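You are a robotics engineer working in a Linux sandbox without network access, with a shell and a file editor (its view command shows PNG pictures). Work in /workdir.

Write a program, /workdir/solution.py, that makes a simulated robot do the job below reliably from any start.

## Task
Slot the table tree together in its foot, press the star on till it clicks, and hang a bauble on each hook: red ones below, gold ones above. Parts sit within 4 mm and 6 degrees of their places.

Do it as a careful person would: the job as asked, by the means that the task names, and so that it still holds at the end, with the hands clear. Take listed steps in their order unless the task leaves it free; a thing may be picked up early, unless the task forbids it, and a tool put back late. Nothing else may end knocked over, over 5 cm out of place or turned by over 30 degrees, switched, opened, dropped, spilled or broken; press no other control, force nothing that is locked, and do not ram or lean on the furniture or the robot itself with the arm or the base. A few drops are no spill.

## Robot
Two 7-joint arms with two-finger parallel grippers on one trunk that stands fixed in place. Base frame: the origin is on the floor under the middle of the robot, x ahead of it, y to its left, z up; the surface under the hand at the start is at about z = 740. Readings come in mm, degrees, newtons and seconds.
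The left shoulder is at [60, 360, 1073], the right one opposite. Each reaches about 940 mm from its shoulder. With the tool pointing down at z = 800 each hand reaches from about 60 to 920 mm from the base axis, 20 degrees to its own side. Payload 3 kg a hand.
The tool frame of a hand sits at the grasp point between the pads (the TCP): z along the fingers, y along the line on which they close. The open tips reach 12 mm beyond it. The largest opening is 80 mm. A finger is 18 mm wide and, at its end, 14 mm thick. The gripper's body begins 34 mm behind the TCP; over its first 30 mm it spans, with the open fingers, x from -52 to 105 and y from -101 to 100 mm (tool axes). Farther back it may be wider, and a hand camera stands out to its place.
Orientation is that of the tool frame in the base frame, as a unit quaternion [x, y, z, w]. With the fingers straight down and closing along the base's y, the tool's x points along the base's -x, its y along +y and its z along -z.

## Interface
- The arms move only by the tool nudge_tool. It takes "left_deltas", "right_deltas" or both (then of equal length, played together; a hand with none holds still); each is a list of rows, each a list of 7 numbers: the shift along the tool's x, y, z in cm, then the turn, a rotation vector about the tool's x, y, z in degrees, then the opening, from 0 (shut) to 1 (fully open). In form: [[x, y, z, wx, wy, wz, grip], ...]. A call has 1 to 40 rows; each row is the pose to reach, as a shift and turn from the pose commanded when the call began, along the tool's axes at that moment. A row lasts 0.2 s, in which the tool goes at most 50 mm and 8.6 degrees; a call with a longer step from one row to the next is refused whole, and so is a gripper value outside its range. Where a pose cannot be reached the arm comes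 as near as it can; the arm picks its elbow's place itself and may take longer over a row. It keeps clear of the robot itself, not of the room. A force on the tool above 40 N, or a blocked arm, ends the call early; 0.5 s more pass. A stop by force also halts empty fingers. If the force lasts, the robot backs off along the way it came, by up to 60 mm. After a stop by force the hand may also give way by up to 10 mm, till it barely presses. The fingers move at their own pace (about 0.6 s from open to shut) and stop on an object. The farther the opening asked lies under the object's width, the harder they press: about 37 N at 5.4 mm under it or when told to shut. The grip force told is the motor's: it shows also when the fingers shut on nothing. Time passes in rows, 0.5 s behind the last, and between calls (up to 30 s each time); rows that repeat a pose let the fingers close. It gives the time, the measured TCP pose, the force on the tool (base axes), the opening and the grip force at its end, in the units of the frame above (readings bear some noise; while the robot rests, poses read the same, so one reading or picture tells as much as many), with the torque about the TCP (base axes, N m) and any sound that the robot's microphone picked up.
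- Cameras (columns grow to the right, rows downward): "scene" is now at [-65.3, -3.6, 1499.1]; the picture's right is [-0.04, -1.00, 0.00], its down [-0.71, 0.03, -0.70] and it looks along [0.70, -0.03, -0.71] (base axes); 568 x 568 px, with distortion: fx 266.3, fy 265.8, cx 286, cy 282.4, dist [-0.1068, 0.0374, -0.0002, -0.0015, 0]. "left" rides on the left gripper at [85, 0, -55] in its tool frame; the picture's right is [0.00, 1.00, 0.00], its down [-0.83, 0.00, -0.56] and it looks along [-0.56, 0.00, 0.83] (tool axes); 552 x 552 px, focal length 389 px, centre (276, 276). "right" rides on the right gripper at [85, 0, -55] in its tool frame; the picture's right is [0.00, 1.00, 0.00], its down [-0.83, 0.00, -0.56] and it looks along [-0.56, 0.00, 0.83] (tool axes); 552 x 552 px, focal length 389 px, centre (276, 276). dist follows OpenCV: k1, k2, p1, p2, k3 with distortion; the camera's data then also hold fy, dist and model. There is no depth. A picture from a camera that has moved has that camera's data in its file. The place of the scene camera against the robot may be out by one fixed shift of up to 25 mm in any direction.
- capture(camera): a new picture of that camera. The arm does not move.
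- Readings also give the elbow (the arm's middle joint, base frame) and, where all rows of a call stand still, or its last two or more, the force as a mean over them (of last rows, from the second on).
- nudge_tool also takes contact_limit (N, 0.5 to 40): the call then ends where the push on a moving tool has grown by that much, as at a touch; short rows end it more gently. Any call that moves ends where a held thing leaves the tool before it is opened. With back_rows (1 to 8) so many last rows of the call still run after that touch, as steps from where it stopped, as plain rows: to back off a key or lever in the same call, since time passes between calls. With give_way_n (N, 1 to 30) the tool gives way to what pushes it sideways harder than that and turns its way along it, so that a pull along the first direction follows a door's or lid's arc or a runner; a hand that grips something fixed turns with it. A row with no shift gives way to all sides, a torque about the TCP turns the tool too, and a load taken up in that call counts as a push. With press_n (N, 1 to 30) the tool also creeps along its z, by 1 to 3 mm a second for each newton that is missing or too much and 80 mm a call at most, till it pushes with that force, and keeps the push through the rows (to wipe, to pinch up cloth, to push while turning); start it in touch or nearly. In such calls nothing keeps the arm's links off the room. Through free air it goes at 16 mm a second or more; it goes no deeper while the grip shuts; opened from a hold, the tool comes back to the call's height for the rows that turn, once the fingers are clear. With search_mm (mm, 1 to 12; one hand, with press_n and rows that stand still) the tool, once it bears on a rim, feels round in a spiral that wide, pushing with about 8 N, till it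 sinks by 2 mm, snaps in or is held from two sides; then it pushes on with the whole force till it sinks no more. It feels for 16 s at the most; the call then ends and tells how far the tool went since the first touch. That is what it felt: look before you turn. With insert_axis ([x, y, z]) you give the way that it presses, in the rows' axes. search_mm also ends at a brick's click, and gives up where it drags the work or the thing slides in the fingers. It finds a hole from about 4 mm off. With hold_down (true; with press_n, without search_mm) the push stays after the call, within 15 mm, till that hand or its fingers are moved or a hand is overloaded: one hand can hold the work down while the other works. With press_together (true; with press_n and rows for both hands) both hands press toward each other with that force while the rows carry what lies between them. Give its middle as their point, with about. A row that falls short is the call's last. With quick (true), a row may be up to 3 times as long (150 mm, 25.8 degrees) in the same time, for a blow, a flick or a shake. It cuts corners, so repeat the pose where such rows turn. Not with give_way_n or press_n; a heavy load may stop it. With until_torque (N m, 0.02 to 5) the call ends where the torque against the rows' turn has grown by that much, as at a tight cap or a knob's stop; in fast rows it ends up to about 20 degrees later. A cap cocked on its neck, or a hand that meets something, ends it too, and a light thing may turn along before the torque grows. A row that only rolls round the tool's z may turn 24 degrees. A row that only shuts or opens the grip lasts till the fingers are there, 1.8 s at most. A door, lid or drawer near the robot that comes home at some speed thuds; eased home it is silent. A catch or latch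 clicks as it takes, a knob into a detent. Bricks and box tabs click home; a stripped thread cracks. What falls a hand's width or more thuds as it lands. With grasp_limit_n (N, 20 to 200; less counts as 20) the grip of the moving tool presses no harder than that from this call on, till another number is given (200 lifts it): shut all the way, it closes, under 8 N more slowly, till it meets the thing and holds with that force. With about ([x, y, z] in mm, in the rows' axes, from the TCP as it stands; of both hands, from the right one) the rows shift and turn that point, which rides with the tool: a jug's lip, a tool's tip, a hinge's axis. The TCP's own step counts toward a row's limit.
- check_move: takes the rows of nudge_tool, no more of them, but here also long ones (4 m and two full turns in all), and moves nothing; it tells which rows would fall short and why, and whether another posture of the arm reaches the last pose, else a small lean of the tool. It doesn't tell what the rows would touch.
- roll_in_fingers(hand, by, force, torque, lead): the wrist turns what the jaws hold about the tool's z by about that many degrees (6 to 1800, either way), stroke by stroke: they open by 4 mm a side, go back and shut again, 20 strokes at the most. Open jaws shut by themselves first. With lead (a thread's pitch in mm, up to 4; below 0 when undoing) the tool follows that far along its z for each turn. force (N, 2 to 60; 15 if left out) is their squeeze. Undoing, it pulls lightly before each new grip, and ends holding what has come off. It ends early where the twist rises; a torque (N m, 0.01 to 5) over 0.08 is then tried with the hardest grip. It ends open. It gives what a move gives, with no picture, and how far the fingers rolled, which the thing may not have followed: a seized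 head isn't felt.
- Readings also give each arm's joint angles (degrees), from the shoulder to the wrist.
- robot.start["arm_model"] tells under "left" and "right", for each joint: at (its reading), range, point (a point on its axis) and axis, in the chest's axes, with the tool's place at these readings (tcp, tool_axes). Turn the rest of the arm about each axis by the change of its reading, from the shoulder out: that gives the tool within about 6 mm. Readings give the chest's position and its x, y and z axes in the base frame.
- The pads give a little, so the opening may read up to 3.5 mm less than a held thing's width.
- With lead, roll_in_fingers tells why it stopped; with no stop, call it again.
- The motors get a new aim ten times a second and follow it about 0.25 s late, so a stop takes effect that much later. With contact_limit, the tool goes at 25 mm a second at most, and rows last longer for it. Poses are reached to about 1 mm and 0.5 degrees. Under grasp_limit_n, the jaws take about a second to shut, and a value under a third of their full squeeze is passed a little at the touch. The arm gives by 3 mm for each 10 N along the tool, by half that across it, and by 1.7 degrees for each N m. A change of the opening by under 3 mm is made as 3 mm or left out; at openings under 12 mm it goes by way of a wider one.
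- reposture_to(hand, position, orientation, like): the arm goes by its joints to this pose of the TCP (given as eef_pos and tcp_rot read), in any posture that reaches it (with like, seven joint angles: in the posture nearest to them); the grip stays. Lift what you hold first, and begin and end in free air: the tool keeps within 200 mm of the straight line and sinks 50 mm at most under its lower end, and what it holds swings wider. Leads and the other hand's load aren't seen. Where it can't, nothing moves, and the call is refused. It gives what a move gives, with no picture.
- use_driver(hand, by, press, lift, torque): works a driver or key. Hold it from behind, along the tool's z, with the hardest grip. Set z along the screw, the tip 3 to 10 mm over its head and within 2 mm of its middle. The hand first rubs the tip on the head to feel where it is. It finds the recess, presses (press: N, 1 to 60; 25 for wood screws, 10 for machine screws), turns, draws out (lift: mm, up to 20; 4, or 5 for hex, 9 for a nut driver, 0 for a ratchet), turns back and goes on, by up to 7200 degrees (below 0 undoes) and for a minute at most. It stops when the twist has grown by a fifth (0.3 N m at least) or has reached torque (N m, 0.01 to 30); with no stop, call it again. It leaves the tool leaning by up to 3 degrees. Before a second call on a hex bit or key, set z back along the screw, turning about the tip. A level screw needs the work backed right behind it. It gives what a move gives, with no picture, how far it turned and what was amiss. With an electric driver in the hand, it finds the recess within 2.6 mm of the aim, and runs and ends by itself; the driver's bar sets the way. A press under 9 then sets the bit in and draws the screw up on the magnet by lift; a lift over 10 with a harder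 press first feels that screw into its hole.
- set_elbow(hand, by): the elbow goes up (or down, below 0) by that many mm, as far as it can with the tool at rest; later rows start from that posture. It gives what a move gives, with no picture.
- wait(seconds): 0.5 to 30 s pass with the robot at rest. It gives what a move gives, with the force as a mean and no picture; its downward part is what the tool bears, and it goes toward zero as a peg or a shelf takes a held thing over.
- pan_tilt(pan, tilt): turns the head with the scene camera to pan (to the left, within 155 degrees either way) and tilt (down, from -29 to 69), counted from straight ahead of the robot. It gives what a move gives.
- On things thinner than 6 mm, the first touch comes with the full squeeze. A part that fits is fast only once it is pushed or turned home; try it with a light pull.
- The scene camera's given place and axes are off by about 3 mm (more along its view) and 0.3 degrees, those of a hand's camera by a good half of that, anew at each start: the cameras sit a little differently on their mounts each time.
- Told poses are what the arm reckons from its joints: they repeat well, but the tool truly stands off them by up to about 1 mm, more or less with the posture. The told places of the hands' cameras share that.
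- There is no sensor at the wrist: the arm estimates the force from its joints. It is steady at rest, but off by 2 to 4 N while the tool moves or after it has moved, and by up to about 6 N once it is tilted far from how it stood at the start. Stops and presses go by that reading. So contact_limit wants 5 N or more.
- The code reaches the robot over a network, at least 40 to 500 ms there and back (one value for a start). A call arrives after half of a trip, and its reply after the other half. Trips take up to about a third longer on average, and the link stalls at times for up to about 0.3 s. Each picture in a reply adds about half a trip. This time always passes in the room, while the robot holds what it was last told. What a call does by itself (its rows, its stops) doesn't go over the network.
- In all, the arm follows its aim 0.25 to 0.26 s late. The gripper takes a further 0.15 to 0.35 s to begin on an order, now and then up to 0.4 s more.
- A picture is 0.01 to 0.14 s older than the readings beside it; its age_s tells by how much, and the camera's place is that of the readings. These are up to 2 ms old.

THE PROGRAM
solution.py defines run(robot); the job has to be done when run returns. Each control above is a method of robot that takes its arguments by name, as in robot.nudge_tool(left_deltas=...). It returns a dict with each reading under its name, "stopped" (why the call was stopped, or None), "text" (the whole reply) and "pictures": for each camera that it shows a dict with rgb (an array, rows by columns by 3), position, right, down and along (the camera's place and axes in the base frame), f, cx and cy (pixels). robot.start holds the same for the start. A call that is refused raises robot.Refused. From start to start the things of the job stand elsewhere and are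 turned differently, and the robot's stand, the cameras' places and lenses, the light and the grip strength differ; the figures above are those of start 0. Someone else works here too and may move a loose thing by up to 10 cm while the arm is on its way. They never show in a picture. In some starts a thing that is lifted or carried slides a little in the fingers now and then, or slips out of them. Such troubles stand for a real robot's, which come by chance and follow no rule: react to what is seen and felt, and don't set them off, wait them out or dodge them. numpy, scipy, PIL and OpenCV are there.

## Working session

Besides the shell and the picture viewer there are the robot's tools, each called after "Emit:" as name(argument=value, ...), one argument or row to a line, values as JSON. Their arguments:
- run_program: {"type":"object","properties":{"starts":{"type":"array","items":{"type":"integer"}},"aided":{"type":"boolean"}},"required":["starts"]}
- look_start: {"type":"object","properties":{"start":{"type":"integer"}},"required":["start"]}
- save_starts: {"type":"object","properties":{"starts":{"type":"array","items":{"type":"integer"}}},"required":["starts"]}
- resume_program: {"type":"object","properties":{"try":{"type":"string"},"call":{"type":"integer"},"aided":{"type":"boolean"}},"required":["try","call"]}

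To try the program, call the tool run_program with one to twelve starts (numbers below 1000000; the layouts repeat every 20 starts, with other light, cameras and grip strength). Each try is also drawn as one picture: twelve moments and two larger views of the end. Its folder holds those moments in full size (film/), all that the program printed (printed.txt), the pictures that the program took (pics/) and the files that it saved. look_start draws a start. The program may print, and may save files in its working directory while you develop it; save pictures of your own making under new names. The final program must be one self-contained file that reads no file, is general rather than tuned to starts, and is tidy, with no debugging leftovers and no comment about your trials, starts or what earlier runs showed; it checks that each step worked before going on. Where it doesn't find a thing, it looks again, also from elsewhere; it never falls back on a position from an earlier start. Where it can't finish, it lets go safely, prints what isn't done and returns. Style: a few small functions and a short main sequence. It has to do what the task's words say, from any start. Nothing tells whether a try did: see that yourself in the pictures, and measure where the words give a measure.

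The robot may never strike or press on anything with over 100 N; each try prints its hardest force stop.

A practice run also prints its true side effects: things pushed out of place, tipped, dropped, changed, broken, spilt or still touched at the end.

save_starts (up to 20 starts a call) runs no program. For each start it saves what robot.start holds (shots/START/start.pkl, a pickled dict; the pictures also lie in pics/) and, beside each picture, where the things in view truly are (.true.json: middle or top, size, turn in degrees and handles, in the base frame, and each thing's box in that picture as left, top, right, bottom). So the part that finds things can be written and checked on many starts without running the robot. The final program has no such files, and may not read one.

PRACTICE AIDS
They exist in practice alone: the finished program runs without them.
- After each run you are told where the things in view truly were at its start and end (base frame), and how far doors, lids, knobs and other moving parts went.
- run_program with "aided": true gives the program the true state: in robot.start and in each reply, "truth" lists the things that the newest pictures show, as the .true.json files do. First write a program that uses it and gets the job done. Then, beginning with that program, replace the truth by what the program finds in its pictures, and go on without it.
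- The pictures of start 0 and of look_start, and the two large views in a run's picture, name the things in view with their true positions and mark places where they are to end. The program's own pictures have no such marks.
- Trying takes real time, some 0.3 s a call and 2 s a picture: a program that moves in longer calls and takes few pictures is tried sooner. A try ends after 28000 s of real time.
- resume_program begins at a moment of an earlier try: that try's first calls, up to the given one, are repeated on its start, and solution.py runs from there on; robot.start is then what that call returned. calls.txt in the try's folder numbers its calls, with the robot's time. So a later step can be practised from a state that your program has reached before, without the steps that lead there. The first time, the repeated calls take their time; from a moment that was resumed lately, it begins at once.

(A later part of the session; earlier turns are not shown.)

```bash
cd /workdir && cat build.py dev/main.py dev/log.py dev/res.sh dev/lg3.sh dev/lg4.sh; cat dev/v25.py; cat src/h*.py
```

```text
import sys,glob
src='\n\n\n'.join(open(f).read().strip('\n') for f in sorted(glob.glob('/workdir/src/*.py')))+'\n'
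for f in sys.argv[1:]: src+='\n'+open(f).read()
open('/workdir/solution.py','w').write(src.rstrip()+'\n')
_run, _succeeds = run, succeeds
import builtins, time, pickle
_log = open('log.txt', 'w')
NAMES = {FOUR: 'four', TWO: 'two'}
def print(*a):
    builtins.print(*a, file=_log, flush=True)
    t = ' '.join(map(str, a))
    if t.split(':')[0] in ('survey', 'slot_half', 'press_star', 'hang_bauble', 'clear_hands', 'check_baubles', 'right_tree', 'Not done', 'DROP') or t.startswith('The tree'): builtins.print(t[:110])
def save(job):
    d = {k: v for k, v in job.__dict__.items() if k not in ('robot', 'left', 'right')}
    for k in ('tree', 'racked'):
        if k in d: d[k] = {NAMES[h]: T for h, T in d[k].items()}
    d['lifted'] = [NAMES[h] for h in d['lifted']]
    d['mounts'] = (job.left.mount, job.right.mount)
    pickle.dump(d, open(f'state{job.robot.n}.pkl', 'wb'))
def restore(job, path):
    d = pickle.load(open(path, 'rb'))
    job.left.mount, job.right.mount = d.pop('mounts')
    for k in ('tree', 'racked'):
        if d.get(k) is not None: d[k] = {FOUR if h in ('four', True) else TWO: T for h, T in d[k].items()}
    d['lifted'] = [FOUR if h == 'four' else TWO for h in d.get('lifted', [])]
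    job.__dict__.update({k: v for k, v in d.items() if v is not None})
    for arm in (job.left, job.right): arm.opening = 80 if arm.width > 60 else 34
def succeeds(job, step, *d):
    print(f'== {step.__name__} {[NAMES.get(x, x) for x in d]} call {job.robot.n} t {job.robot.t}')
    save(job); job.robot.step = step.__name__
    return _succeeds(job, step, *d)
def run(robot):
    robot = Spy(robot); robot.verbose = True
    _run(robot)
np.set_printoptions(precision=1, suppress=True, linewidth=200)
def show(T):
    return f'{place_of(T)} yaw {yaw_of(T):.1f} tilt {turn_of(inverse(upright((0,0,0),yaw_of(T)))@T)[:2]}'
class Spy:
    def __init__(s, robot):
        s.r, s.start, s.Refused, s.n, s.truth, s.verbose = robot, robot.start, robot.Refused, 0, {}, True
        s.note(robot.start)
    def note(s, r):
        s.t = r.get('time_s', getattr(s, '__dict__').get('t', 0))
        for t in r.get('truth') or []: s.truth[t['name']] = t
    def __getattr__(s, name):
        f = getattr(s.r, name)
        def call(**kw):
            r = f(**kw); s.n += 1; s.note(r)
            if name == 'nudge_tool':
                d = 'left' if 'left_deltas' in kw else 'right'
                w = r[d + '_gripper_width']; o = s.__dict__.setdefault('grip', {})
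                if kw[d + '_deltas'][-1][6] == 0 and d not in o: o[d] = (r['time_s'], r[d + '_eef_pos']); print(f'  #{s.n} GRIP {d} w={w} t={r["time_s"]} p={r[d + "_eef_pos"]}')
                if kw[d + '_deltas'][-1][6] > 0: o.pop(d, 0)
            if name == 'nudge_tool':
                d = 'left' if 'left_deltas' in kw else 'right'
                o = {k: v for k, v in kw.items() if 'deltas' not in k}
                extra = [l for l in r['text'].split('\n') if not l.startswith(('left', 'right', 'time_s', 'chest', 'head', 'stops so far'))]
                if s.verbose or o or r['stopped'] or 'heard' in r['text']:
                    print(f"  #{s.n} t={r['time_s']} {d[0]} {len(kw[d+'_deltas'])} {o or ''} p={r[d+'_eef_pos']} F={r[d+'_force']} w={r[d+'_gripper_width']} q={[round(q) for q in r[d+'_joint angles']]} {' | '.join(extra)[:330]}")
            elif name == 'check_move' and 'every row is in reach' not in r['text']:
                print(f'  #{s.n} check', r['text'][:200].replace('\n', ' '))
            elif name == 'reposture_to': print(f'  #{s.n} reposture', kw['hand'], r['time_s'], r[kw['hand'] + '_joint angles'], r['stopped'])
            elif name == 'set_elbow': print(f'  #{s.n} elbow', kw['hand'], r['time_s'], [round(q) for q in r[kw['hand'] + '_joint angles']], r['stopped'])
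            elif name == 'capture' and s.verbose: print(f'  #{s.n} capture', kw)
            return r
        return call
_init = View.__init__
def _keep(self, picture, mount=None):
    _init(self, picture, mount); self.rgb = np.asarray(picture['rgb'])
View.__init__ = _keep
def overlay(views, shapes, T, covers, floor, name):
    out = []
    for v in views:
        pts, nrm, edge = trace(v, shapes, T, 0.5, covers, floor)
        allp = np.concatenate([v.project(carry(T @ l, list(sh.edges(carry(inverse(T @ l), place_of(v.pose))))[0])).reshape(-1, 2) for sh, l in shapes] + [v.project(place_of(T))[None]])
        lo, hi = np.maximum(allp.min(0) - 25, 0).astype(int), np.minimum(allp.max(0) + 25, 551).astype(int)
        if min(hi - lo) < 5: continue
        k = min(6, 480 / max(hi - lo)); im = v.rgb.copy(); im[v.blind > 0] //= 2
        im = cv2.resize(np.ascontiguousarray(im[lo[1]:hi[1], lo[0]:hi[0], ::-1]), None, fx=k, fy=k, interpolation=cv2.INTER_CUBIC)
        px = v.project(carry(T, pts))
        for p, m in zip(px, np.sum(px * nrm, 1) - edge):
            cv2.circle(im, tuple(int(c) for c in ((p - lo + 0.5) * k - 0.5).round()), 1, (255, 255, 0) if abs(m) < 1.2 else (255, 0, 255), -1)
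        pad = np.zeros((484, im.shape[1] + 4, 3), np.uint8); pad[:im.shape[0], :im.shape[1]] = im[:484]; out.append(pad)
    if out: cv2.imwrite(name + '.jpg', np.hstack(out), [1, 88])
_fit, _count, _quiet, _shares = fit, [0], [0], []
def fit(views, shapes, guess, spread, reach, covers=(), floor=TABLE_Z, **kw):
    T, share, mount = _fit(views, shapes, guess, spread, reach, covers, floor, **kw)
    if _quiet[0]: return T, share, mount
    _count[0] += 1
    import sys
    print(f'  fit{_count[0]} {sys._getframe(1).f_code.co_name} {shapes[0][0].colour} n={len(views)} share={share:.2f} {show(T)}' + (f' mount {place_of(mount)} {turn_of(mount).round(2).tolist()}' if kw else ''))
    if share < 0.6: overlay(views, shapes, T, covers, floor, f'fit{_count[0]}')
    return T, share, mount
def lit(T): return f'pose({place_of(T).round(2).tolist()}, {turn_of(T).round(3).tolist()})'
def _hush(f, tell):
    def g(*a, **k):
        _quiet[0] += 1
        try: r = f(*a, **k)
        finally: _quiet[0] -= 1
        print('  ' + f.__name__, tell(r)); return r
    return g
fit_halves = _hush(fit_halves, lambda r: f'{r[1]:.2f} ' + ' '.join(('four ' if h is FOUR else 'two ') + show(T) for h, T in r[0].items()))
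spot_baubles = _hush(spot_baubles, lambda r: ' '.join(f'{c[0]}{place_of(T).round()}y{yaw_of(T):.0f}t{tilt_of(T):.0f}' for c, T in r))
_note = note_slip
def note_slip(arm, half, view):
    before, _quiet[0] = arm.held, _quiet[0] + 1
    try: _note(arm, half, view)
    finally: _quiet[0] -= 1
    fit([view], model(half), arm.pose @ arm.held, (3, 3, 3, 0, 0, 0), 4)
    D = arm.held @ inverse(before); print('  slip', arm.side, place_of(D), turn_of(D))
spot_anyhow = _hush(spot_anyhow, lambda r: f'{r[1]:.2f} {show(r[0])}')
#!/bin/bash
# res.sh RUN N 'steps python list' [extra files]
cat > /tmp/res.py <<EOT
def _run(robot):
    job = Job(robot); restore(job, '/workdir/runs/$1/state$2.pkl')
    for step in $3:
        if not succeeds(job, *step): builtins.print("FAILED", step[0].__name__); break
    succeeds(job, clear_hands)
EOT
cd /workdir; python build.py dev/log.py dev/main.py /tmp/res.py "${@:4}"
#!/bin/bash
grep -v "capture\|inhand\|across\|sight_hook\|fit[0-9]* hangs\|elbow\|reposture\|hung .* 0.0$" /workdir/runs/$1/log.txt | sed -n "/${2:-==}/,\$p" | awk '/ check /{c++; next} c{print "  (" c " checks failed)"; c=0} !/^  #[0-9]+ t=/ || /stopped|heard/' | sed 's/F=[^]]*]//; s/ q=\[[^]]*\]//; s/stopped in row.*asked.*/touch/; s/the commanded pose.*//; s/fit_halves \([0-9.]*\) four \(\[[^]]*\]\) yaw \([-0-9.]*\).*/tree \1 \2 \3/; s/spot_baubles//; s/\.[0-9]\([] ,]\)/\1/g; s/  */ /g' | cut -c1-${3:-150}
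#!/bin/bash
sed -n "/${2:-==}/,\$p" /workdir/runs/$1/log.txt | grep -v "capture\|fit[0-9]\|GRIP" | sed 's/F=[^]]*]//; s/hand would fall short: row [0-9, ]*//; s/(1 is at the shoulder)//; s/another posture.*/+/; s/the commanded pose.*//; s/hardest press of base.*//; s/\.[0-9]\([] ,]\)/\1/g; s/  */ /g' | cut -c1-170 | head -${3:-60}
exec(open('/workdir/dev/v19.py').read().replace("if __name__=='__main__'","if 0"))
print=lambda *a:None
for run in sorted(os.path.basename(r) for r in glob.glob('/workdir/runs/'+sys.argv[1]+'*')):
    L=open(f'/workdir/runs/{run}/log.txt').read().splitlines(); first={}; 
    for i,l in enumerate(L):
        if not l.startswith(('== hang','== right','== check')): continue
        n=int(l.split('call ')[1].split()[0]); job=job_of(run,n)
        if not job.hung: continue
        cs=[int(x.split()[0][1:]) for x in L[i:i+30] if ' capture' in x][:2]
        views=views_at(run,cs,job)
        tree,share=fit_halves(views,job.tree); out=[]
        for side,colour in job.hung if 'check' in l else job.hung[-1:]:
            place=on_hook(side_pose(tree,side),colour)
            seen,sh,_=fit(views,model(BALLS[colour]),place,(3,3,3,0,0,0),6,tree.items())
            d=place_of(inverse(place)@seen); first.setdefault((side,colour),d)
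            out.append(f'{first[side,colour][1]:.1f}>'+','.join(f'{x:.1f}' for x in d))
        if 'check' in l: P(run[4:], f'{share:.2f}', ' | '.join(out))
# ---------------------------------------------------------------- the job

TRIES = 6


class Job:
    """The two arms and what is known of the things on the table."""

    def __init__(self, robot):
        self.robot, self.left, self.right = robot, Arm(robot, 'left', self.relief), Arm(robot, 'right', self.relief)
        self.foot = self.foot_yaw = self.rack = self.rack_home = self.board = self.star = None
        self.near, self.tree, self.lifted, self.loose, self.hung = {}, {}, [], [], []
        self.upset = False

    def standing(self):
        """Poses of the halves in the foot, or before that of the one that waits in the rack."""
        return self.tree or ({} if self.rack is None else {TWO: self.rack @ IN_RACK[TWO]})

    def bare(self):
        return [hook for hook in HOOKS if hook not in self.hung]

    def hanging(self):
        return [(colour, on_hook(side_pose(self.tree, side), colour)) for side, colour in self.hung]

    def low_things(self, but=None):
        """Sets of points round the foot, the rack, the board and the loose baubles but the one at this pose."""
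        blocks = [(self.tree.get(FOUR, self.foot), FOOT_BLOCK), (self.rack, RACK_BLOCK),
                  (self.board, BOARD_BLOCK), (self.board, BOARD_PEG)]
        things = [carry(upright(place_of(T), yaw_of(T)), block) for T, block in blocks if T is not None]
        return things + [points for colour, T in self.loose if but is None or apart(T, but)[0] > 20
                         for points in bulk_of(bauble_model(colour), T)]

    def relief(self, but=None):
        things = self.low_things(but)
        for half, T in self.standing().items():
            things += rim_of(half, T)
        for colour, T in self.hanging():
            things += bulk_of(bauble_model(colour), T)
        return Relief(things if self.star is None else things + bulk_of(STAR_MODEL, self.tree[TWO] @ self.star))

    def after_move(self, angle, by):
        """The job as it stands once the tree has turned by this angle and slid by so much."""
        later = copy.copy(self)
        later.tree = {half: shifted(turned(T, angle, place_of(self.tree[FOUR])), by) for half, T in self.tree.items()}
        return later

    def set_foot(self, foot):
        """Takes the slot for the four-hook half that lies most nearly along the wall, with x toward the robot."""
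        self.foot_yaw = 225 + wrap(yaw_of(foot) - 225, 90)
        self.foot = upright(place_of(foot), self.foot_yaw)


def survey(job):
    """Sees roughly where things are, and calibrates both hand cameras on the foot."""
    clear_hands(job)
    scene = View(job.robot.capture(camera='scene')['pictures']['scene'])
    foot, _ = spot_foot(scene)
    greens = sorted(blobs(scene, 'green', RACK_Z + 105), key=lambda blob: -blob[1])
    reds = [p for p, area in blobs(scene, 'red', BALL_Z) if area < 1500 and p @ WALL < WALL_LIMIT[1][0]]
    job.near = {'foot': [] if foot is None else [place_of(foot)], 'rack': [p - 105 * Z for p, _ in greens[:1]],
                'board': [np.median(reds, axis=0)] if reds else []}
    job.near['foot'] = [place_of(find_foot(job.right, job.near['foot']))]
    job.board, job.loose = find_board(job.right, job.near['board'])
    job.right.park()
    job.set_foot(find_foot(job.left, job.near['foot']))


def draw_back(job):
    """Takes both hands out of the work after a step has gone wrong."""
    reply = job.robot.wait(seconds=1)
    busy = [arm for arm in (job.left, job.right) if not arm.parked()]
    for arm in sorted(busy, key=lambda arm: arm.held is not None):
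        arm.read(reply)
        if arm.held is None:
            arm.jaws(max(arm.opening, 34))
            if arm.push(arm.pose @ pose(-30 * Z), step=15):
                arm.push(shifted(arm.pose, -30 * WALL), step=15)
        arm.park()
    for arm in busy:
        arm.untwist()
        arm.park()


def succeeds(job, step, *details):
    """Carries out a step, afresh each time that it goes wrong. Tells whether it worked."""
    for _ in range(TRIES):
        try:
            if job.upset:
                draw_back(job)
            step(job, *details)
            job.upset = False
            return True
        except (Trouble, job.robot.Refused) as trouble:
            job.upset = True
            print(f'{step.__name__}: {trouble}')
    return False


def decorate(job):
    """Hangs a bauble on each hook and looks the tree over, in further rounds while any hook is still bare."""
    for _ in range(3):
        if job.bare():
            for hook in job.bare():
                succeeds(job, hang_bauble, *hook)
            succeeds(job, right_tree)
            succeeds(job, check_baubles)


def clear_hands(job):
    for arm in (job.left, job.right):
        arm.put_back()
        arm.park()


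def run(robot):
    job = Job(robot)
    steps = [('find the foot', survey), ('stand the four-hook half in the foot', slot_half, FOUR),
             ('slot the two-hook half in', slot_half, TWO), ('press the star on', press_star)]
    while steps and succeeds(job, *steps[0][1:]):
        steps.pop(0)
    if not steps:
        decorate(job)
    succeeds(job, clear_hands)
    left = [step[0] for step in steps] + [f'hang a {colour} bauble on the {side} side' for side, colour in job.bare()]
    print(f'Not done: {", ".join(left)}.' if left else 'The tree is done.')
```

```bash
cd /workdir && cat src/a_geometry.py src/b_vision.py
```

```text
"""Slots the table tree together, presses its star on and hangs its six baubles.

Lengths are in mm and angles in degrees. A pose is a 4 x 4 matrix in the base frame.
"""
import copy
import itertools

import cv2
import numpy as np
from scipy.spatial import KDTree
from scipy.spatial.transform import Rotation

# ---------------------------------------------------------------- geometry

X, Y, Z = np.eye(3)
CORNERS = np.array(list(itertools.product((-1, 1), repeat=3)))
RANDOM = np.random.default_rng(0)


def unit(v):
    return v / np.linalg.norm(v, axis=-1, keepdims=True)


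def heading(angle):
    return np.array([np.cos(np.radians(angle)), np.sin(np.radians(angle)), 0.0])


def bearing(v):
    return np.degrees(np.arctan2(v[1], v[0]))


def wrap(angle, period=360):
    return (angle + period / 2) % period - period / 2


def pose(place=(0, 0, 0), turn=(0, 0, 0)):
    """The pose with this place and this rotation vector."""
    T = np.eye(4)
    T[:3, :3] = Rotation.from_rotvec(np.radians(turn)).as_matrix()
    T[:3, 3] = place
    return T


def random_poses(n, place, spread):
    """Poses that are turned anyhow and scattered about this place."""
    poses = np.tile(np.eye(4), (n, 1, 1))
    poses[:, :3, :3] = Rotation.from_quat(RANDOM.normal(size=(n, 4))).as_matrix()
    poses[:, :3, 3] = RANDOM.normal(place, spread, (n, 3))
    return poses


def upright(place, yaw):
    return pose(place, yaw * Z)


def place_of(T):
    return T[:3, 3]


def yaw_of(T):
    return bearing(T[:3, 0])


def turn_of(T):
    return np.degrees(Rotation.from_matrix(T[:3, :3]).as_rotvec())


def tilt_of(T):
    return np.degrees(np.arccos(np.clip(T[2, 2], -1, 1)))


def inverse(T):
    return np.linalg.inv(T)


def carry(T, points):
    return points @ T[:3, :3].T + T[:3, 3]


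def shifted(T, by):
    return pose(by) @ T


def turned(T, angle, pivot):
    """This pose, turned about the upright through the pivot."""
    return upright(pivot, angle) @ shifted(T, -pivot)


def apart(A, B):
    """Distance and angle between two poses."""
    D = inverse(A) @ B
    return np.linalg.norm(place_of(D)), np.linalg.norm(turn_of(D))


def gap(a, b):
    """The least distance between two sets of points."""
    return KDTree(a).query(b)[0].min()


def between(start, ways, step, turn):
    """Poses from start through ways, at most step mm and turn degrees apart."""
    out = []
    for goal in ways:
        far, angle = apart(start, goal)
        D = inverse(start) @ goal
        n = int(max(1, np.ceil(far / step), np.ceil(angle / turn)))
        out += [start @ pose(place_of(D) * k / n, turn_of(D) * k / n) for k in range(1, n + 1)]
        start = goal
    return out


def tool(place, yaw, lean):
    """Tool pose that faces yaw with the camera behind, the fingers swung forward from straight down by lean."""
    return upright(place, yaw) @ pose(turn=(180 - lean) * Y)


# ---------------------------------------------------------------- the parts

class Sheet:
    """An outline in the x-z plane with a thickness along y, told from its surroundings by a colour."""

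    def __init__(self, loops, thickness, colour, spacing, face_only=False):
        self.loops = [np.insert(np.array(loop, float), 1, 0, axis=1) for loop in loops]
        self.half, self.colour, self.face_only = thickness / 2, colour, face_only
        points, along = [], []
        for loop in self.loops:
            for a, b in zip(loop, np.roll(loop, -1, axis=0)):
                n = max(1, int(np.linalg.norm(b - a) / spacing))
                points += [a + (b - a) * (k + 0.5) / n for k in range(n)]
                along += [unit(b - a)] * n
        self.points, self.along = np.array(points), np.array(along)
        self.outward = np.cross(Y, self.along)
        self.bulk = np.vstack([self.loops[0] + side * self.half * Y for side in (1, -1)])

    def covers(self, T):
        """Whether this pose lies well inside the outline."""
        return cv2.pointPolygonTest(np.float32(self.loops[0][:, ::2]), (T[0, 3], T[2, 3]), True) > 1.5

    def edges(self, eye):
        """Points of the outline as seen from eye, with its direction and the way out of the colour."""
        side = np.full(len(self.points), np.sign(eye[1]))
        if not self.face_only:
            side[np.sum((eye - self.points) * self.outward, axis=1) > 0] *= -1
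        points = self.points + np.outer(side * self.half, Y)
        facing = np.abs(unit(eye - points)[:, 1]) > (0.12 if self.face_only else 0)
        return points[facing], self.along[facing], self.outward[facing]


class Ball:
    def __init__(self, radius, colour):
        self.radius, self.colour = radius, colour
        self.bulk = radius * unit(np.array([way for way in itertools.product((-1, 0, 1), repeat=3) if any(way)]))

    def edges(self, eye):
        sight, sine = unit(eye), self.radius / np.linalg.norm(eye)
        a = unit(np.cross(sight, [0.31, 0.17, 0.93]))
        b = np.cross(sight, a)
        angles = np.linspace(0, 2 * np.pi, 48, endpoint=False)[:, None]
        outward = a * np.cos(angles) + b * np.sin(angles)
        return self.radius * (sine * sight + np.sqrt(1 - sine ** 2) * outward), np.cross(sight, outward), outward


class Tube:
    """The lower end of an upright tube, seen from above or from the side."""

    def __init__(self, radius, height, colour):
        self.radius, self.height, self.colour = radius, height, colour
        self.bulk = CORNERS * (radius, radius, height) + height * Z

    def edges(self, eye):
        wide = np.degrees(np.arccos(self.radius / np.linalg.norm(eye[:2])))
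        sides = [(heading(bearing(eye) + a), z) for a in (wide, -wide) for z in np.arange(1.5, self.height, 0.7)]
        rim = [heading(bearing(eye) + a) for a in range(-50, 51, 10)]
        edges = [(self.radius * out + z * Z, Z, out) for out, z in sides]
        edges += [(self.radius * out, np.cross(Z, out), -Z) for out in rim]
        return map(np.array, zip(*edges))


def mirrored(right, left):
    return right + [(-x, z) for x, z in reversed(left)]


def circle(radius, n):
    return [tuple(radius * heading(360 * k / n)[:2]) for k in range(n)]


def hook(tip, z):
    return [(tip, z), (tip, z + 7), (tip - 3, z + 7), (tip - 3, z + 4), (tip - 11, z + 4), (tip - 11, z + 7)]


# A half's frame lies under the middle of its trunk, with x toward its hooks.
TRUNK, CROWN = [(20.5, 0), (22, 2), (22, 66)], [(18, 166), (34, 166), (7, 200)]
HOOKED = TRUNK + hook(83.5, 66) + [(57.8, 73), (26, 126)] + hook(69.5, 126) + [(42.75, 133)] + CROWN
PLAIN = TRUNK + [(62, 66), (26, 126), (48, 126)] + CROWN
TOP_SLOT, LOW_SLOT = [(4.8, 200), (2.8, 196), (2.8, 100)], [(2.8, 100), (2.8, 4), (4.8, 0)]
PEG = [(2.5, 200), (2.5, 211), (1.5, 212)]
FOUR = Sheet([mirrored(HOOKED + TOP_SLOT, HOOKED + TOP_SLOT)], 5, 'green', 3, True)
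TWO = Sheet([mirrored(LOW_SLOT + HOOKED + PEG, LOW_SLOT + PLAIN + PEG)], 5, 'green', 3, True)
NOTCH = {'red': np.array([76.5, 0, 70]), 'gold': np.array([62.5, 0, 130])}
HOOK_TIP = Sheet([[(2.5, 0), (2.5, 7), (-2.5, 7), (-2.5, 0)]], 0, 'light', 0.5)
TREE_TOP, PEG_TOP = 200, 212

# The rack's frame lies under its middle, level with the floor of its slots.
RACK_BLOCK = CORNERS * (105, 85, 12)
IN_RACK = {FOUR: pose((16, 40, 0)), TWO: pose((-16, -40, 0))}
IN_FOOT = {FOUR: pose(), TWO: pose(turn=-90 * Z)}

# The foot's frame lies in the middle of its cross, level with the floor of its slots.
FOOT_HALF, FOOT_DEPTH = 50, 15
FOOT_BLOCK = CORNERS * (FOOT_HALF, FOOT_HALF, FOOT_DEPTH)
CROSS = [(2.75, -22.5), (2.75, -2.75), (22.5, -2.75), (22.5, 2.75), (2.75, 2.75), (2.75, 22.5)]
FOOT_TOP = Sheet([mirrored([(50, -50), (50, 50)], [(50, -50), (50, 50)]), mirrored(CROSS, CROSS)[::-1]],
                 0, 'white', 2.5, True)

# The star's frame lies under its socket; a bauble's lies in its ball, with x along its ring's axis.
STAR_POINTS = [tuple((10.8 if k % 2 == 0 else 24) * heading(36 * k - 90)[:2] + (0, 34)) for k in range(10)]
STAR, SOCKET = Sheet([STAR_POINTS], 8, 'gold', 2), Tube(7, 11, 'gold')
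STAR_SHADOW = Sheet([[(7, 0), (7, 18.9), *STAR_POINTS[1:], (-7, 18.9), (-7, 0)]], 8, 'gold', 3)
RING = Sheet([circle(10, 32), circle(7.5, 24)[::-1]], 3, 'gold', 3)
RING_ON_GREEN = Sheet([circle(10, 48), circle(7.5, 48)[::-1]], 3, 'light', 3)
RING_HOLE, BALL_DROP, BALL_RADIUS = 7.5, 23.3, 12.8
RING_PLACE = pose(BALL_DROP * Z, 90 * Z)
BALLS = {colour: Ball(BALL_RADIUS, colour) for colour in NOTCH}

# The board's frame lies in the middle of its top.
BOARD_BLOCK, SEAT_HEIGHT, STAR_SEAT = CORNERS * (95, 95, 8) - 8 * Z, 10, (0, 60, 0)
BOARD_PEG = CORNERS * (3, 3, 12) + STAR_SEAT
SEATS = {'red': np.array([(0, 0, 0), (60, -60, 0), (-60, -60, 0)]),
         'gold': np.array([(60, 0, 0), (-60, 0, 0), (0, -60, 0)])}

# A model is a list of shapes, each with its pose in the thing's frame.
FOOT_MODEL = [(FOOT_TOP, pose((0, 0, FOOT_DEPTH), 90 * X))]
STAR_MODEL = [(STAR, pose()), (SOCKET, pose())]
NOTCH_MODEL = [(HOOK_TIP, pose((7, 0, -4), 90 * Z))]
TABLE_Z = 740
RACK_Z, FOOT_Z, BOARD_Z = TABLE_Z + 4, TABLE_Z + 6, TABLE_Z + 16
BALL_Z = BOARD_Z + SEAT_HEIGHT


def model(*shapes):
    return [(shape, pose()) for shape in shapes]


def bulk_of(shapes, T):
    """Points round each shape of a thing at this pose."""
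    return [carry(T @ local, shape.bulk) for shape, local in shapes]


def rim_of(half, T):
    """Points round each bit of the outline of a half at this pose."""
    return list(carry(T, half.points[:, None] + CORNERS * (1, 4, 0)))


def bauble_model(colour):
    return [(BALLS[colour], pose()), (RING, RING_PLACE)]


# ---------------------------------------------------------------- vision

CONTRAST = {'green': 0.10, 'light': 0.10, 'white': 0.10, 'gold': 0.08, 'red': 0.15}


class View:
    """A picture, its camera and a map for each colour of the parts."""

    def __init__(self, picture, mount=None):
        axes = Rotation.from_matrix(np.transpose([picture[k] for k in ('right', 'down', 'along')]))
        self.told = pose(picture['position'], np.degrees(axes.as_rotvec()))
        self.pose = self.told if mount is None else self.told @ mount
        self.focal = np.array([picture['f'], picture.get('fy', picture['f'])])
        self.centre = np.array([picture['cx'], picture['cy']]) - 0.5
        self.dist = np.array(picture.get('dist', np.zeros(5)), float)
        rgb = cv2.GaussianBlur(np.asarray(picture['rgb'], np.float32), (0, 0), 0.6)
        r, g, b = cv2.split(np.log(rgb + 8))
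        self.maps = {'green': -rgb[..., 0] / 128, 'light': rgb[..., 0] / 128, 'white': rgb[..., 2] / 128,
                     'red': r - g, 'gold': g - b - 0.6 * (r - g)}
        self.masks = {'green': (r - g < -0.13) & (g - b > 0.13),
                      'white': (np.abs(r - b) < 0.3) & (rgb[..., 2] > 60),
                      'red': r - g > 0.62, 'gold': (self.maps['gold'] > 0.39) & (r - g > -0.05)}
        self.tinged = dict(self.masks, green=(r - g < 0.1) & (g - b > 0.1), light=r - g > -0.05)
        self.blind = np.zeros(rgb.shape[:2], np.uint8)

    def project(self, points, camera=None):
        camera = self.pose if camera is None else camera
        p = (points - place_of(camera)) @ camera[:3, :3]
        x, y = np.moveaxis(p[..., :2] / np.maximum(p[..., 2:], 5), -1, 0)
        if self.dist.any():
            k1, k2, p1, p2, k3 = self.dist
            s = np.minimum(x * x + y * y, 3)
            g = 1 + s * (k1 + s * (k2 + s * k3))
            x, y = x * g + 2 * p1 * x * y + p2 * (s + 2 * x * x), y * g + p1 * (s + 2 * y * y) + 2 * p2 * x * y
        return np.stack([x, y], axis=-1) * self.focal + self.centre

    def at_height(self, pixel, z):
        """The point at height z that shows at this pixel."""
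        xy = (np.array(pixel, float) - self.centre) / self.focal
        xy = cv2.undistortPoints(xy.reshape(1, 1, 2), np.eye(3), self.dist).ravel()
        ray = self.pose[:3, :3] @ np.append(xy, 1)
        return place_of(self.pose) + ray * (z - self.pose[2, 3]) / min(ray[2], -1e-3)

    def scale(self, point):
        """Pixels per mm at this point."""
        return self.focal[0] / max((point - place_of(self.pose)) @ self.pose[:3, 2], 20)

    def silhouette(self, sheet, T):
        mask = np.zeros_like(self.blind)
        front, back = (self.project(carry(T, sheet.loops[0] + side * sheet.half * Y)) for side in (1, -1))
        for polygon in (front, back, (front + back) / 2):
            cv2.fillPoly(mask, [np.int32(polygon.round())], 1)
        return mask

    def hide(self, points):
        """Marks the convex hull of these points as covered."""
        cv2.fillPoly(self.blind, [cv2.convexHull(np.int32(self.project(points)))], 1)

    def hide_thing(self, shapes, T):
        for points in bulk_of(shapes, T):
            self.hide((points[:, None] + 2 * CORNERS).reshape(-1, 3))


def sample(image, pixels, border=0.0):
    pixels = np.float32(pixels)
    grid = pixels.reshape(len(pixels), -1, 2)
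    values = cv2.remap(np.float32(image), grid[..., 0], grid[..., 1], cv2.INTER_LINEAR, borderValue=border)
    return values.reshape(pixels.shape[:-1])


def in_sight(view, points, covers):
    """Which points lie in the picture, free of the fingers, of the table and of the covering sheets."""
    pixels = view.project(points)
    free = sample(view.blind, pixels, 1.0) == 0
    free &= np.all((pixels > 3) & (pixels < np.array(view.blind.shape[::-1]) - 4), axis=1)
    for sheet, T in covers:
        eye, y = carry(inverse(T), place_of(view.pose))[1], carry(inverse(T), points)[:, 1]
        behind = (y * eye < 0) | (np.abs(y) < 8) | (abs(eye) < 8)
        free &= ~(behind & (sample(cv2.dilate(view.silhouette(sheet, T), np.ones((7, 7))), pixels) > 0))
    return free


def trace(view, shapes, T, reach, covers, floor):
    """Looks for the model's edges within reach (mm) of where pose T puts them.

    Gives the model's points, the edge normals in the picture, and how far along these the edge lies (or NaN).
    """
    found = [(np.zeros((0, 3)), np.zeros((0, 2)), np.zeros(0))]
    for shape, local in shapes:
        S = T @ local
        points, along, outward = shape.edges(carry(inverse(S), place_of(view.pose)))
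        if not len(points):
            continue
        keep = in_sight(view, carry(S, points), covers) & (carry(S, points)[:, 2] > floor)
        if not keep.any():
            continue
        points, along, outward = points[keep], along[keep], outward[keep]
        pixels = view.project(carry(S, points))
        tangent = unit(view.project(carry(S, points + 0.1 * along)) - pixels + 1e-9)
        normal = tangent[:, ::-1] * (1, -1)
        normal *= np.sign(np.sum((view.project(carry(S, points + 0.1 * outward)) - pixels) * normal, 1))[:, None]
        span = np.ceil(max(reach * view.scale(place_of(S)), 2))
        steps = np.arange(-span - 2.5, span + 3, 0.5)
        line = pixels[:, None] + steps[:, None] * normal[:, None]
        values = sum(sample(view.maps[shape.colour], line + k * tangent[:, None], np.nan) for k in (-1, 0, 1)) / 3
        drop = np.nan_to_num(values[:, :-4] - values[:, 4:])
        inside = sum(sample(view.tinged[shape.colour], line[:, 3:-3] - k * normal[:, None]) for k in (1, 2, 3)) > 0.4
        steps, peak = steps[3:-3], drop[:, 1:-1]
        good = (peak >= drop[:, :-2]) & (peak > drop[:, 2:]) & (peak > CONTRAST[shape.colour]) & inside
        rows, best = np.arange(len(peak)), np.argmax(good * peak / (1 + (steps / span) ** 2), axis=1)
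        a, b, c = (drop[rows, best + k] for k in range(3))
        offset = steps[best] + 0.25 * (a - c) / np.minimum(a - 2 * b + c, -1e-9)
        found.append((carry(local, points), normal,
                      np.where(good[rows, best], np.sum(pixels * normal, axis=1) + offset, np.nan)))
    return [np.concatenate(column) for column in zip(*found)]


def fit(views, shapes, guess, spread, reach, covers=(), floor=TABLE_Z, mount_spread=(0,) * 6):
    """Refines a pose on the edges in the views. Spreads tell how far each of its six parts may be off.

    Gives the pose, the share of the edges in sight that agree with it, and the mount of the views' camera.
    Blur moves all edges in or out alike, which the last of the unknowns takes up.
    """
    spread, x = np.array([*spread, *mount_spread, 0.5], float), np.zeros(13)
    free = np.flatnonzero(spread)
    cameras = [view.pose for view in views]

    def poses(x):
        v = x * spread
        return guess @ pose(v[:3], v[3:6]), pose(v[6:9], v[9:12])

    def misses(x):
        T, mount = poses(x)
        each = [np.sum(view.project(carry(T, points), camera @ mount) * normal, axis=1) - edge
                for view, camera, (points, normal, edge) in zip(views, cameras, traces)]
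        return np.concatenate(each) + x[12] * spread[12]

    for share in (1, 0.7, 0.4, 0.2, 0.1):
        traces = [trace(view, shapes, poses(x)[0], reach * share, covers, floor) for view in views]
        softness = max(0.5, 0.3 * reach * share * views[0].scale(place_of(guess)))
        for _ in range(4):
            miss = misses(x)
            seen = np.isfinite(miss)
            slope = np.array([(misses(x + 1e-3 * np.eye(13)[k]) - miss)[seen] * 1e3 for k in free])
            weighted = slope / (1 + (miss[seen] / softness) ** 2) ** 2
            x[free] -= np.linalg.solve(weighted @ slope.T + np.eye(len(free)), weighted @ miss[seen] + x[free])
        for view, camera in zip(views, cameras):
            view.pose = camera @ poses(x)[1]
    agree = np.abs(misses(x)) < max(1.2, 0.7 * views[-1].scale(place_of(guess)))
    return poses(x)[0], agree.sum() / max(len(agree), 25), inverse(views[0].told) @ views[0].pose


def blobs(view, colour, z):
    """Patches of a colour near the robot: their place if they lie at height z, and their area in square mm."""
    _, _, stats, centres = cv2.connectedComponentsWithStats(np.uint8(view.masks[colour]) & (1 - view.blind))
    found = [(view.at_height(centre, z), area) for centre, area in zip(centres[1:], stats[1:, 4]) if area >= 5]
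    return [(p, area / view.scale(p) ** 2) for p, area in found if 200 < p[0] and np.hypot(*p[:2]) < 1150]


def level_grid(z, cell):
    return np.stack(np.meshgrid(np.arange(250, 1100, cell), np.arange(-550, 550, cell), z), axis=-1)[:, :, 0]


def spot_balls(view, colour):
    """Rough centres of the balls of this colour that lie about on the table."""
    grid = level_grid(BALL_Z, 2)
    disc = cv2.getStructuringElement(cv2.MORPH_ELLIPSE, (15, 15))
    filled = cv2.filter2D(sample(view.masks[colour] > view.blind, view.project(grid)), -1, disc / disc.sum())
    filled = cv2.GaussianBlur(filled, (0, 0), 1.5)
    return list(grid[(filled > 0.44) & (filled == cv2.dilate(filled, disc))])


def spot_foot(view):
    """Rough pose of the foot, a white square with a dark cross, and how well it matches."""
    cell = 2.5
    grid = level_grid(FOOT_Z + FOOT_DEPTH, cell)
    pixels = view.project(grid)
    seen = sample(1 - view.blind, pixels) > 0.99
    light = sample(view.maps['white'], pixels) * seen
    white = sample(view.masks['white'], pixels) * seen
    plan = np.stack(np.meshgrid(*[np.arange(-32, 33) * cell] * 2, 0), axis=-1)[:, :, 0]
    best = (0, None)
    for yaw in range(0, 90, 5):
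        far, near = (f(np.abs(carry(upright((0, 0, 0), -yaw), plan)[..., :2]), axis=-1) for f in (np.max, np.min))
        square = cv2.GaussianBlur(np.float32(far < FOOT_HALF), (0, 0), 1)
        cross = cv2.GaussianBlur(np.float32((far < 22.5) & (near < 2.75)), (0, 0), 1)[20:-20, 20:-20]
        score = cv2.matchTemplate(light, -cross, cv2.TM_CCOEFF_NORMED)[20:-20, 20:-20].clip(0)
        score *= cv2.matchTemplate(light + 0.5 * white, square, cv2.TM_CCOEFF_NORMED).clip(0)
        row, column = np.unravel_index(np.argmax(score), score.shape)
        if score[row, column] > best[0]:
            best = (score[row, column], upright(grid[row + 32, column + 32] - FOOT_DEPTH * Z, yaw))
    return best[1], best[0]


def spot_sheets(view, seats, z, middle):
    """Rough poses of upright sheets that stand in these seats at height z, from their colour: the likeliest first."""
    colour = next(iter(seats)).colour
    mask = np.uint8(view.masks[colour]) & (1 - view.blind)

    def overlap(x, y, yaw):
        drawn = sum(view.silhouette(sheet, upright((x, y, z), yaw) @ seat) for sheet, seat in seats.items()) > 0
        left, top, width, height = cv2.boundingRect(np.uint8(drawn))
        rim = max(width, height) // 8
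        box = np.s_[max(top - rim, 0):top + height + rim, max(left - rim, 0):left + width + rim]
        both, either = drawn[box] & mask[box], (drawn[box] | mask[box]) > view.blind[box]
        return np.count_nonzero(both) / (np.count_nonzero(either) + 50)

    def climb(at):
        score, at = overlap(*at), np.array(at)
        for step in (1, 0.5, 0.25, 0.1):
            moves = step * np.vstack([np.eye(3), -np.eye(3)]) * (middle / 6, middle / 6, 16)
            while (best := max((overlap(*(at + move)), tuple(at + move)) for move in moves))[0] > score:
                score, at = best[0], np.array(best[1])
        return score, tuple(at)

    patches = sorted(blobs(view, colour, z + middle), key=lambda blob: -blob[1])[:4]
    seeds = [(*(p + middle / 3 * move)[:2], yaw) for p, _ in patches for yaw in range(0, 360, 20)
             for move in (0 * X, X, -X, Y, -Y)]
    found = sorted(map(climb, sorted(seeds, key=lambda seed: -overlap(*seed))[:8]), reverse=True)
    return [upright((x, y, z), yaw) for score, (x, y, yaw) in found if score > 0.45]


def guess_poses(views, sheet, local, places, wander):
    """Poses of a thing that lies anyhow at one of these places, from the colour of its sheet: the likeliest first.

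    The sheet has the pose local in the thing's frame. Random poses climb to where its outline parts the colours best.
    """
    random, every = np.random.default_rng(0), len(sheet.points) // 60 + 1
    size = np.linalg.norm(carry(local, sheet.points), axis=-1).max()

    def contrast(turns, places, share):
        blur, depth = share * size / 12, max(1, share * np.ptp(sheet.points[:, 2]) / 30)
        probes = [carry(local, (sheet.points + out * depth * sheet.outward)[::every]) for out in (-1.2, 2)]
        points = np.einsum('nij,kpj->nkpi', turns.as_matrix(), probes) + places[:, None, None]
        total = 0.1 * np.minimum(points[:, 0, :, 2].min(axis=1) - TABLE_Z + 2, 0) / blur
        for view in views:
            pixels = view.project(points)
            soft = sample(cv2.GaussianBlur(np.float32(view.masks[sheet.colour]), (0, 0),
                                           blur * view.scale(places[0])), pixels)
            total += np.mean((soft[:, 0] - soft[:, 1]) * (sample(view.blind, pixels[:, 0], 1.0) == 0), axis=1)
        return total

    turns = Rotation.from_quat(random.normal(size=(3000, 4)))
    places = random.choice(places, 3000) + wander * random.normal(size=(3000, 3))
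    for share, kept in zip(np.geomspace(1, 0.15, 12), np.geomspace(120, 8, 12).astype(int)):
        parents = np.argsort(-contrast(turns, places, share))[:kept].repeat(16)
        stir = share * random.normal(size=(2, len(parents), 3)) * (np.arange(len(parents)) % 16 > 0)[:, None]
        turns, places = Rotation.from_rotvec(0.15 * stir[0]) * turns[parents], places[parents] + wander * stir[1]
        best = contrast(turns, places, share).reshape(kept, 16).argmax(axis=1) + 16 * np.arange(kept)
        turns, places = turns[best], places[best]
    return [pose(place, np.degrees(turn)) for place, turn in zip(places, turns.as_rotvec())]
```

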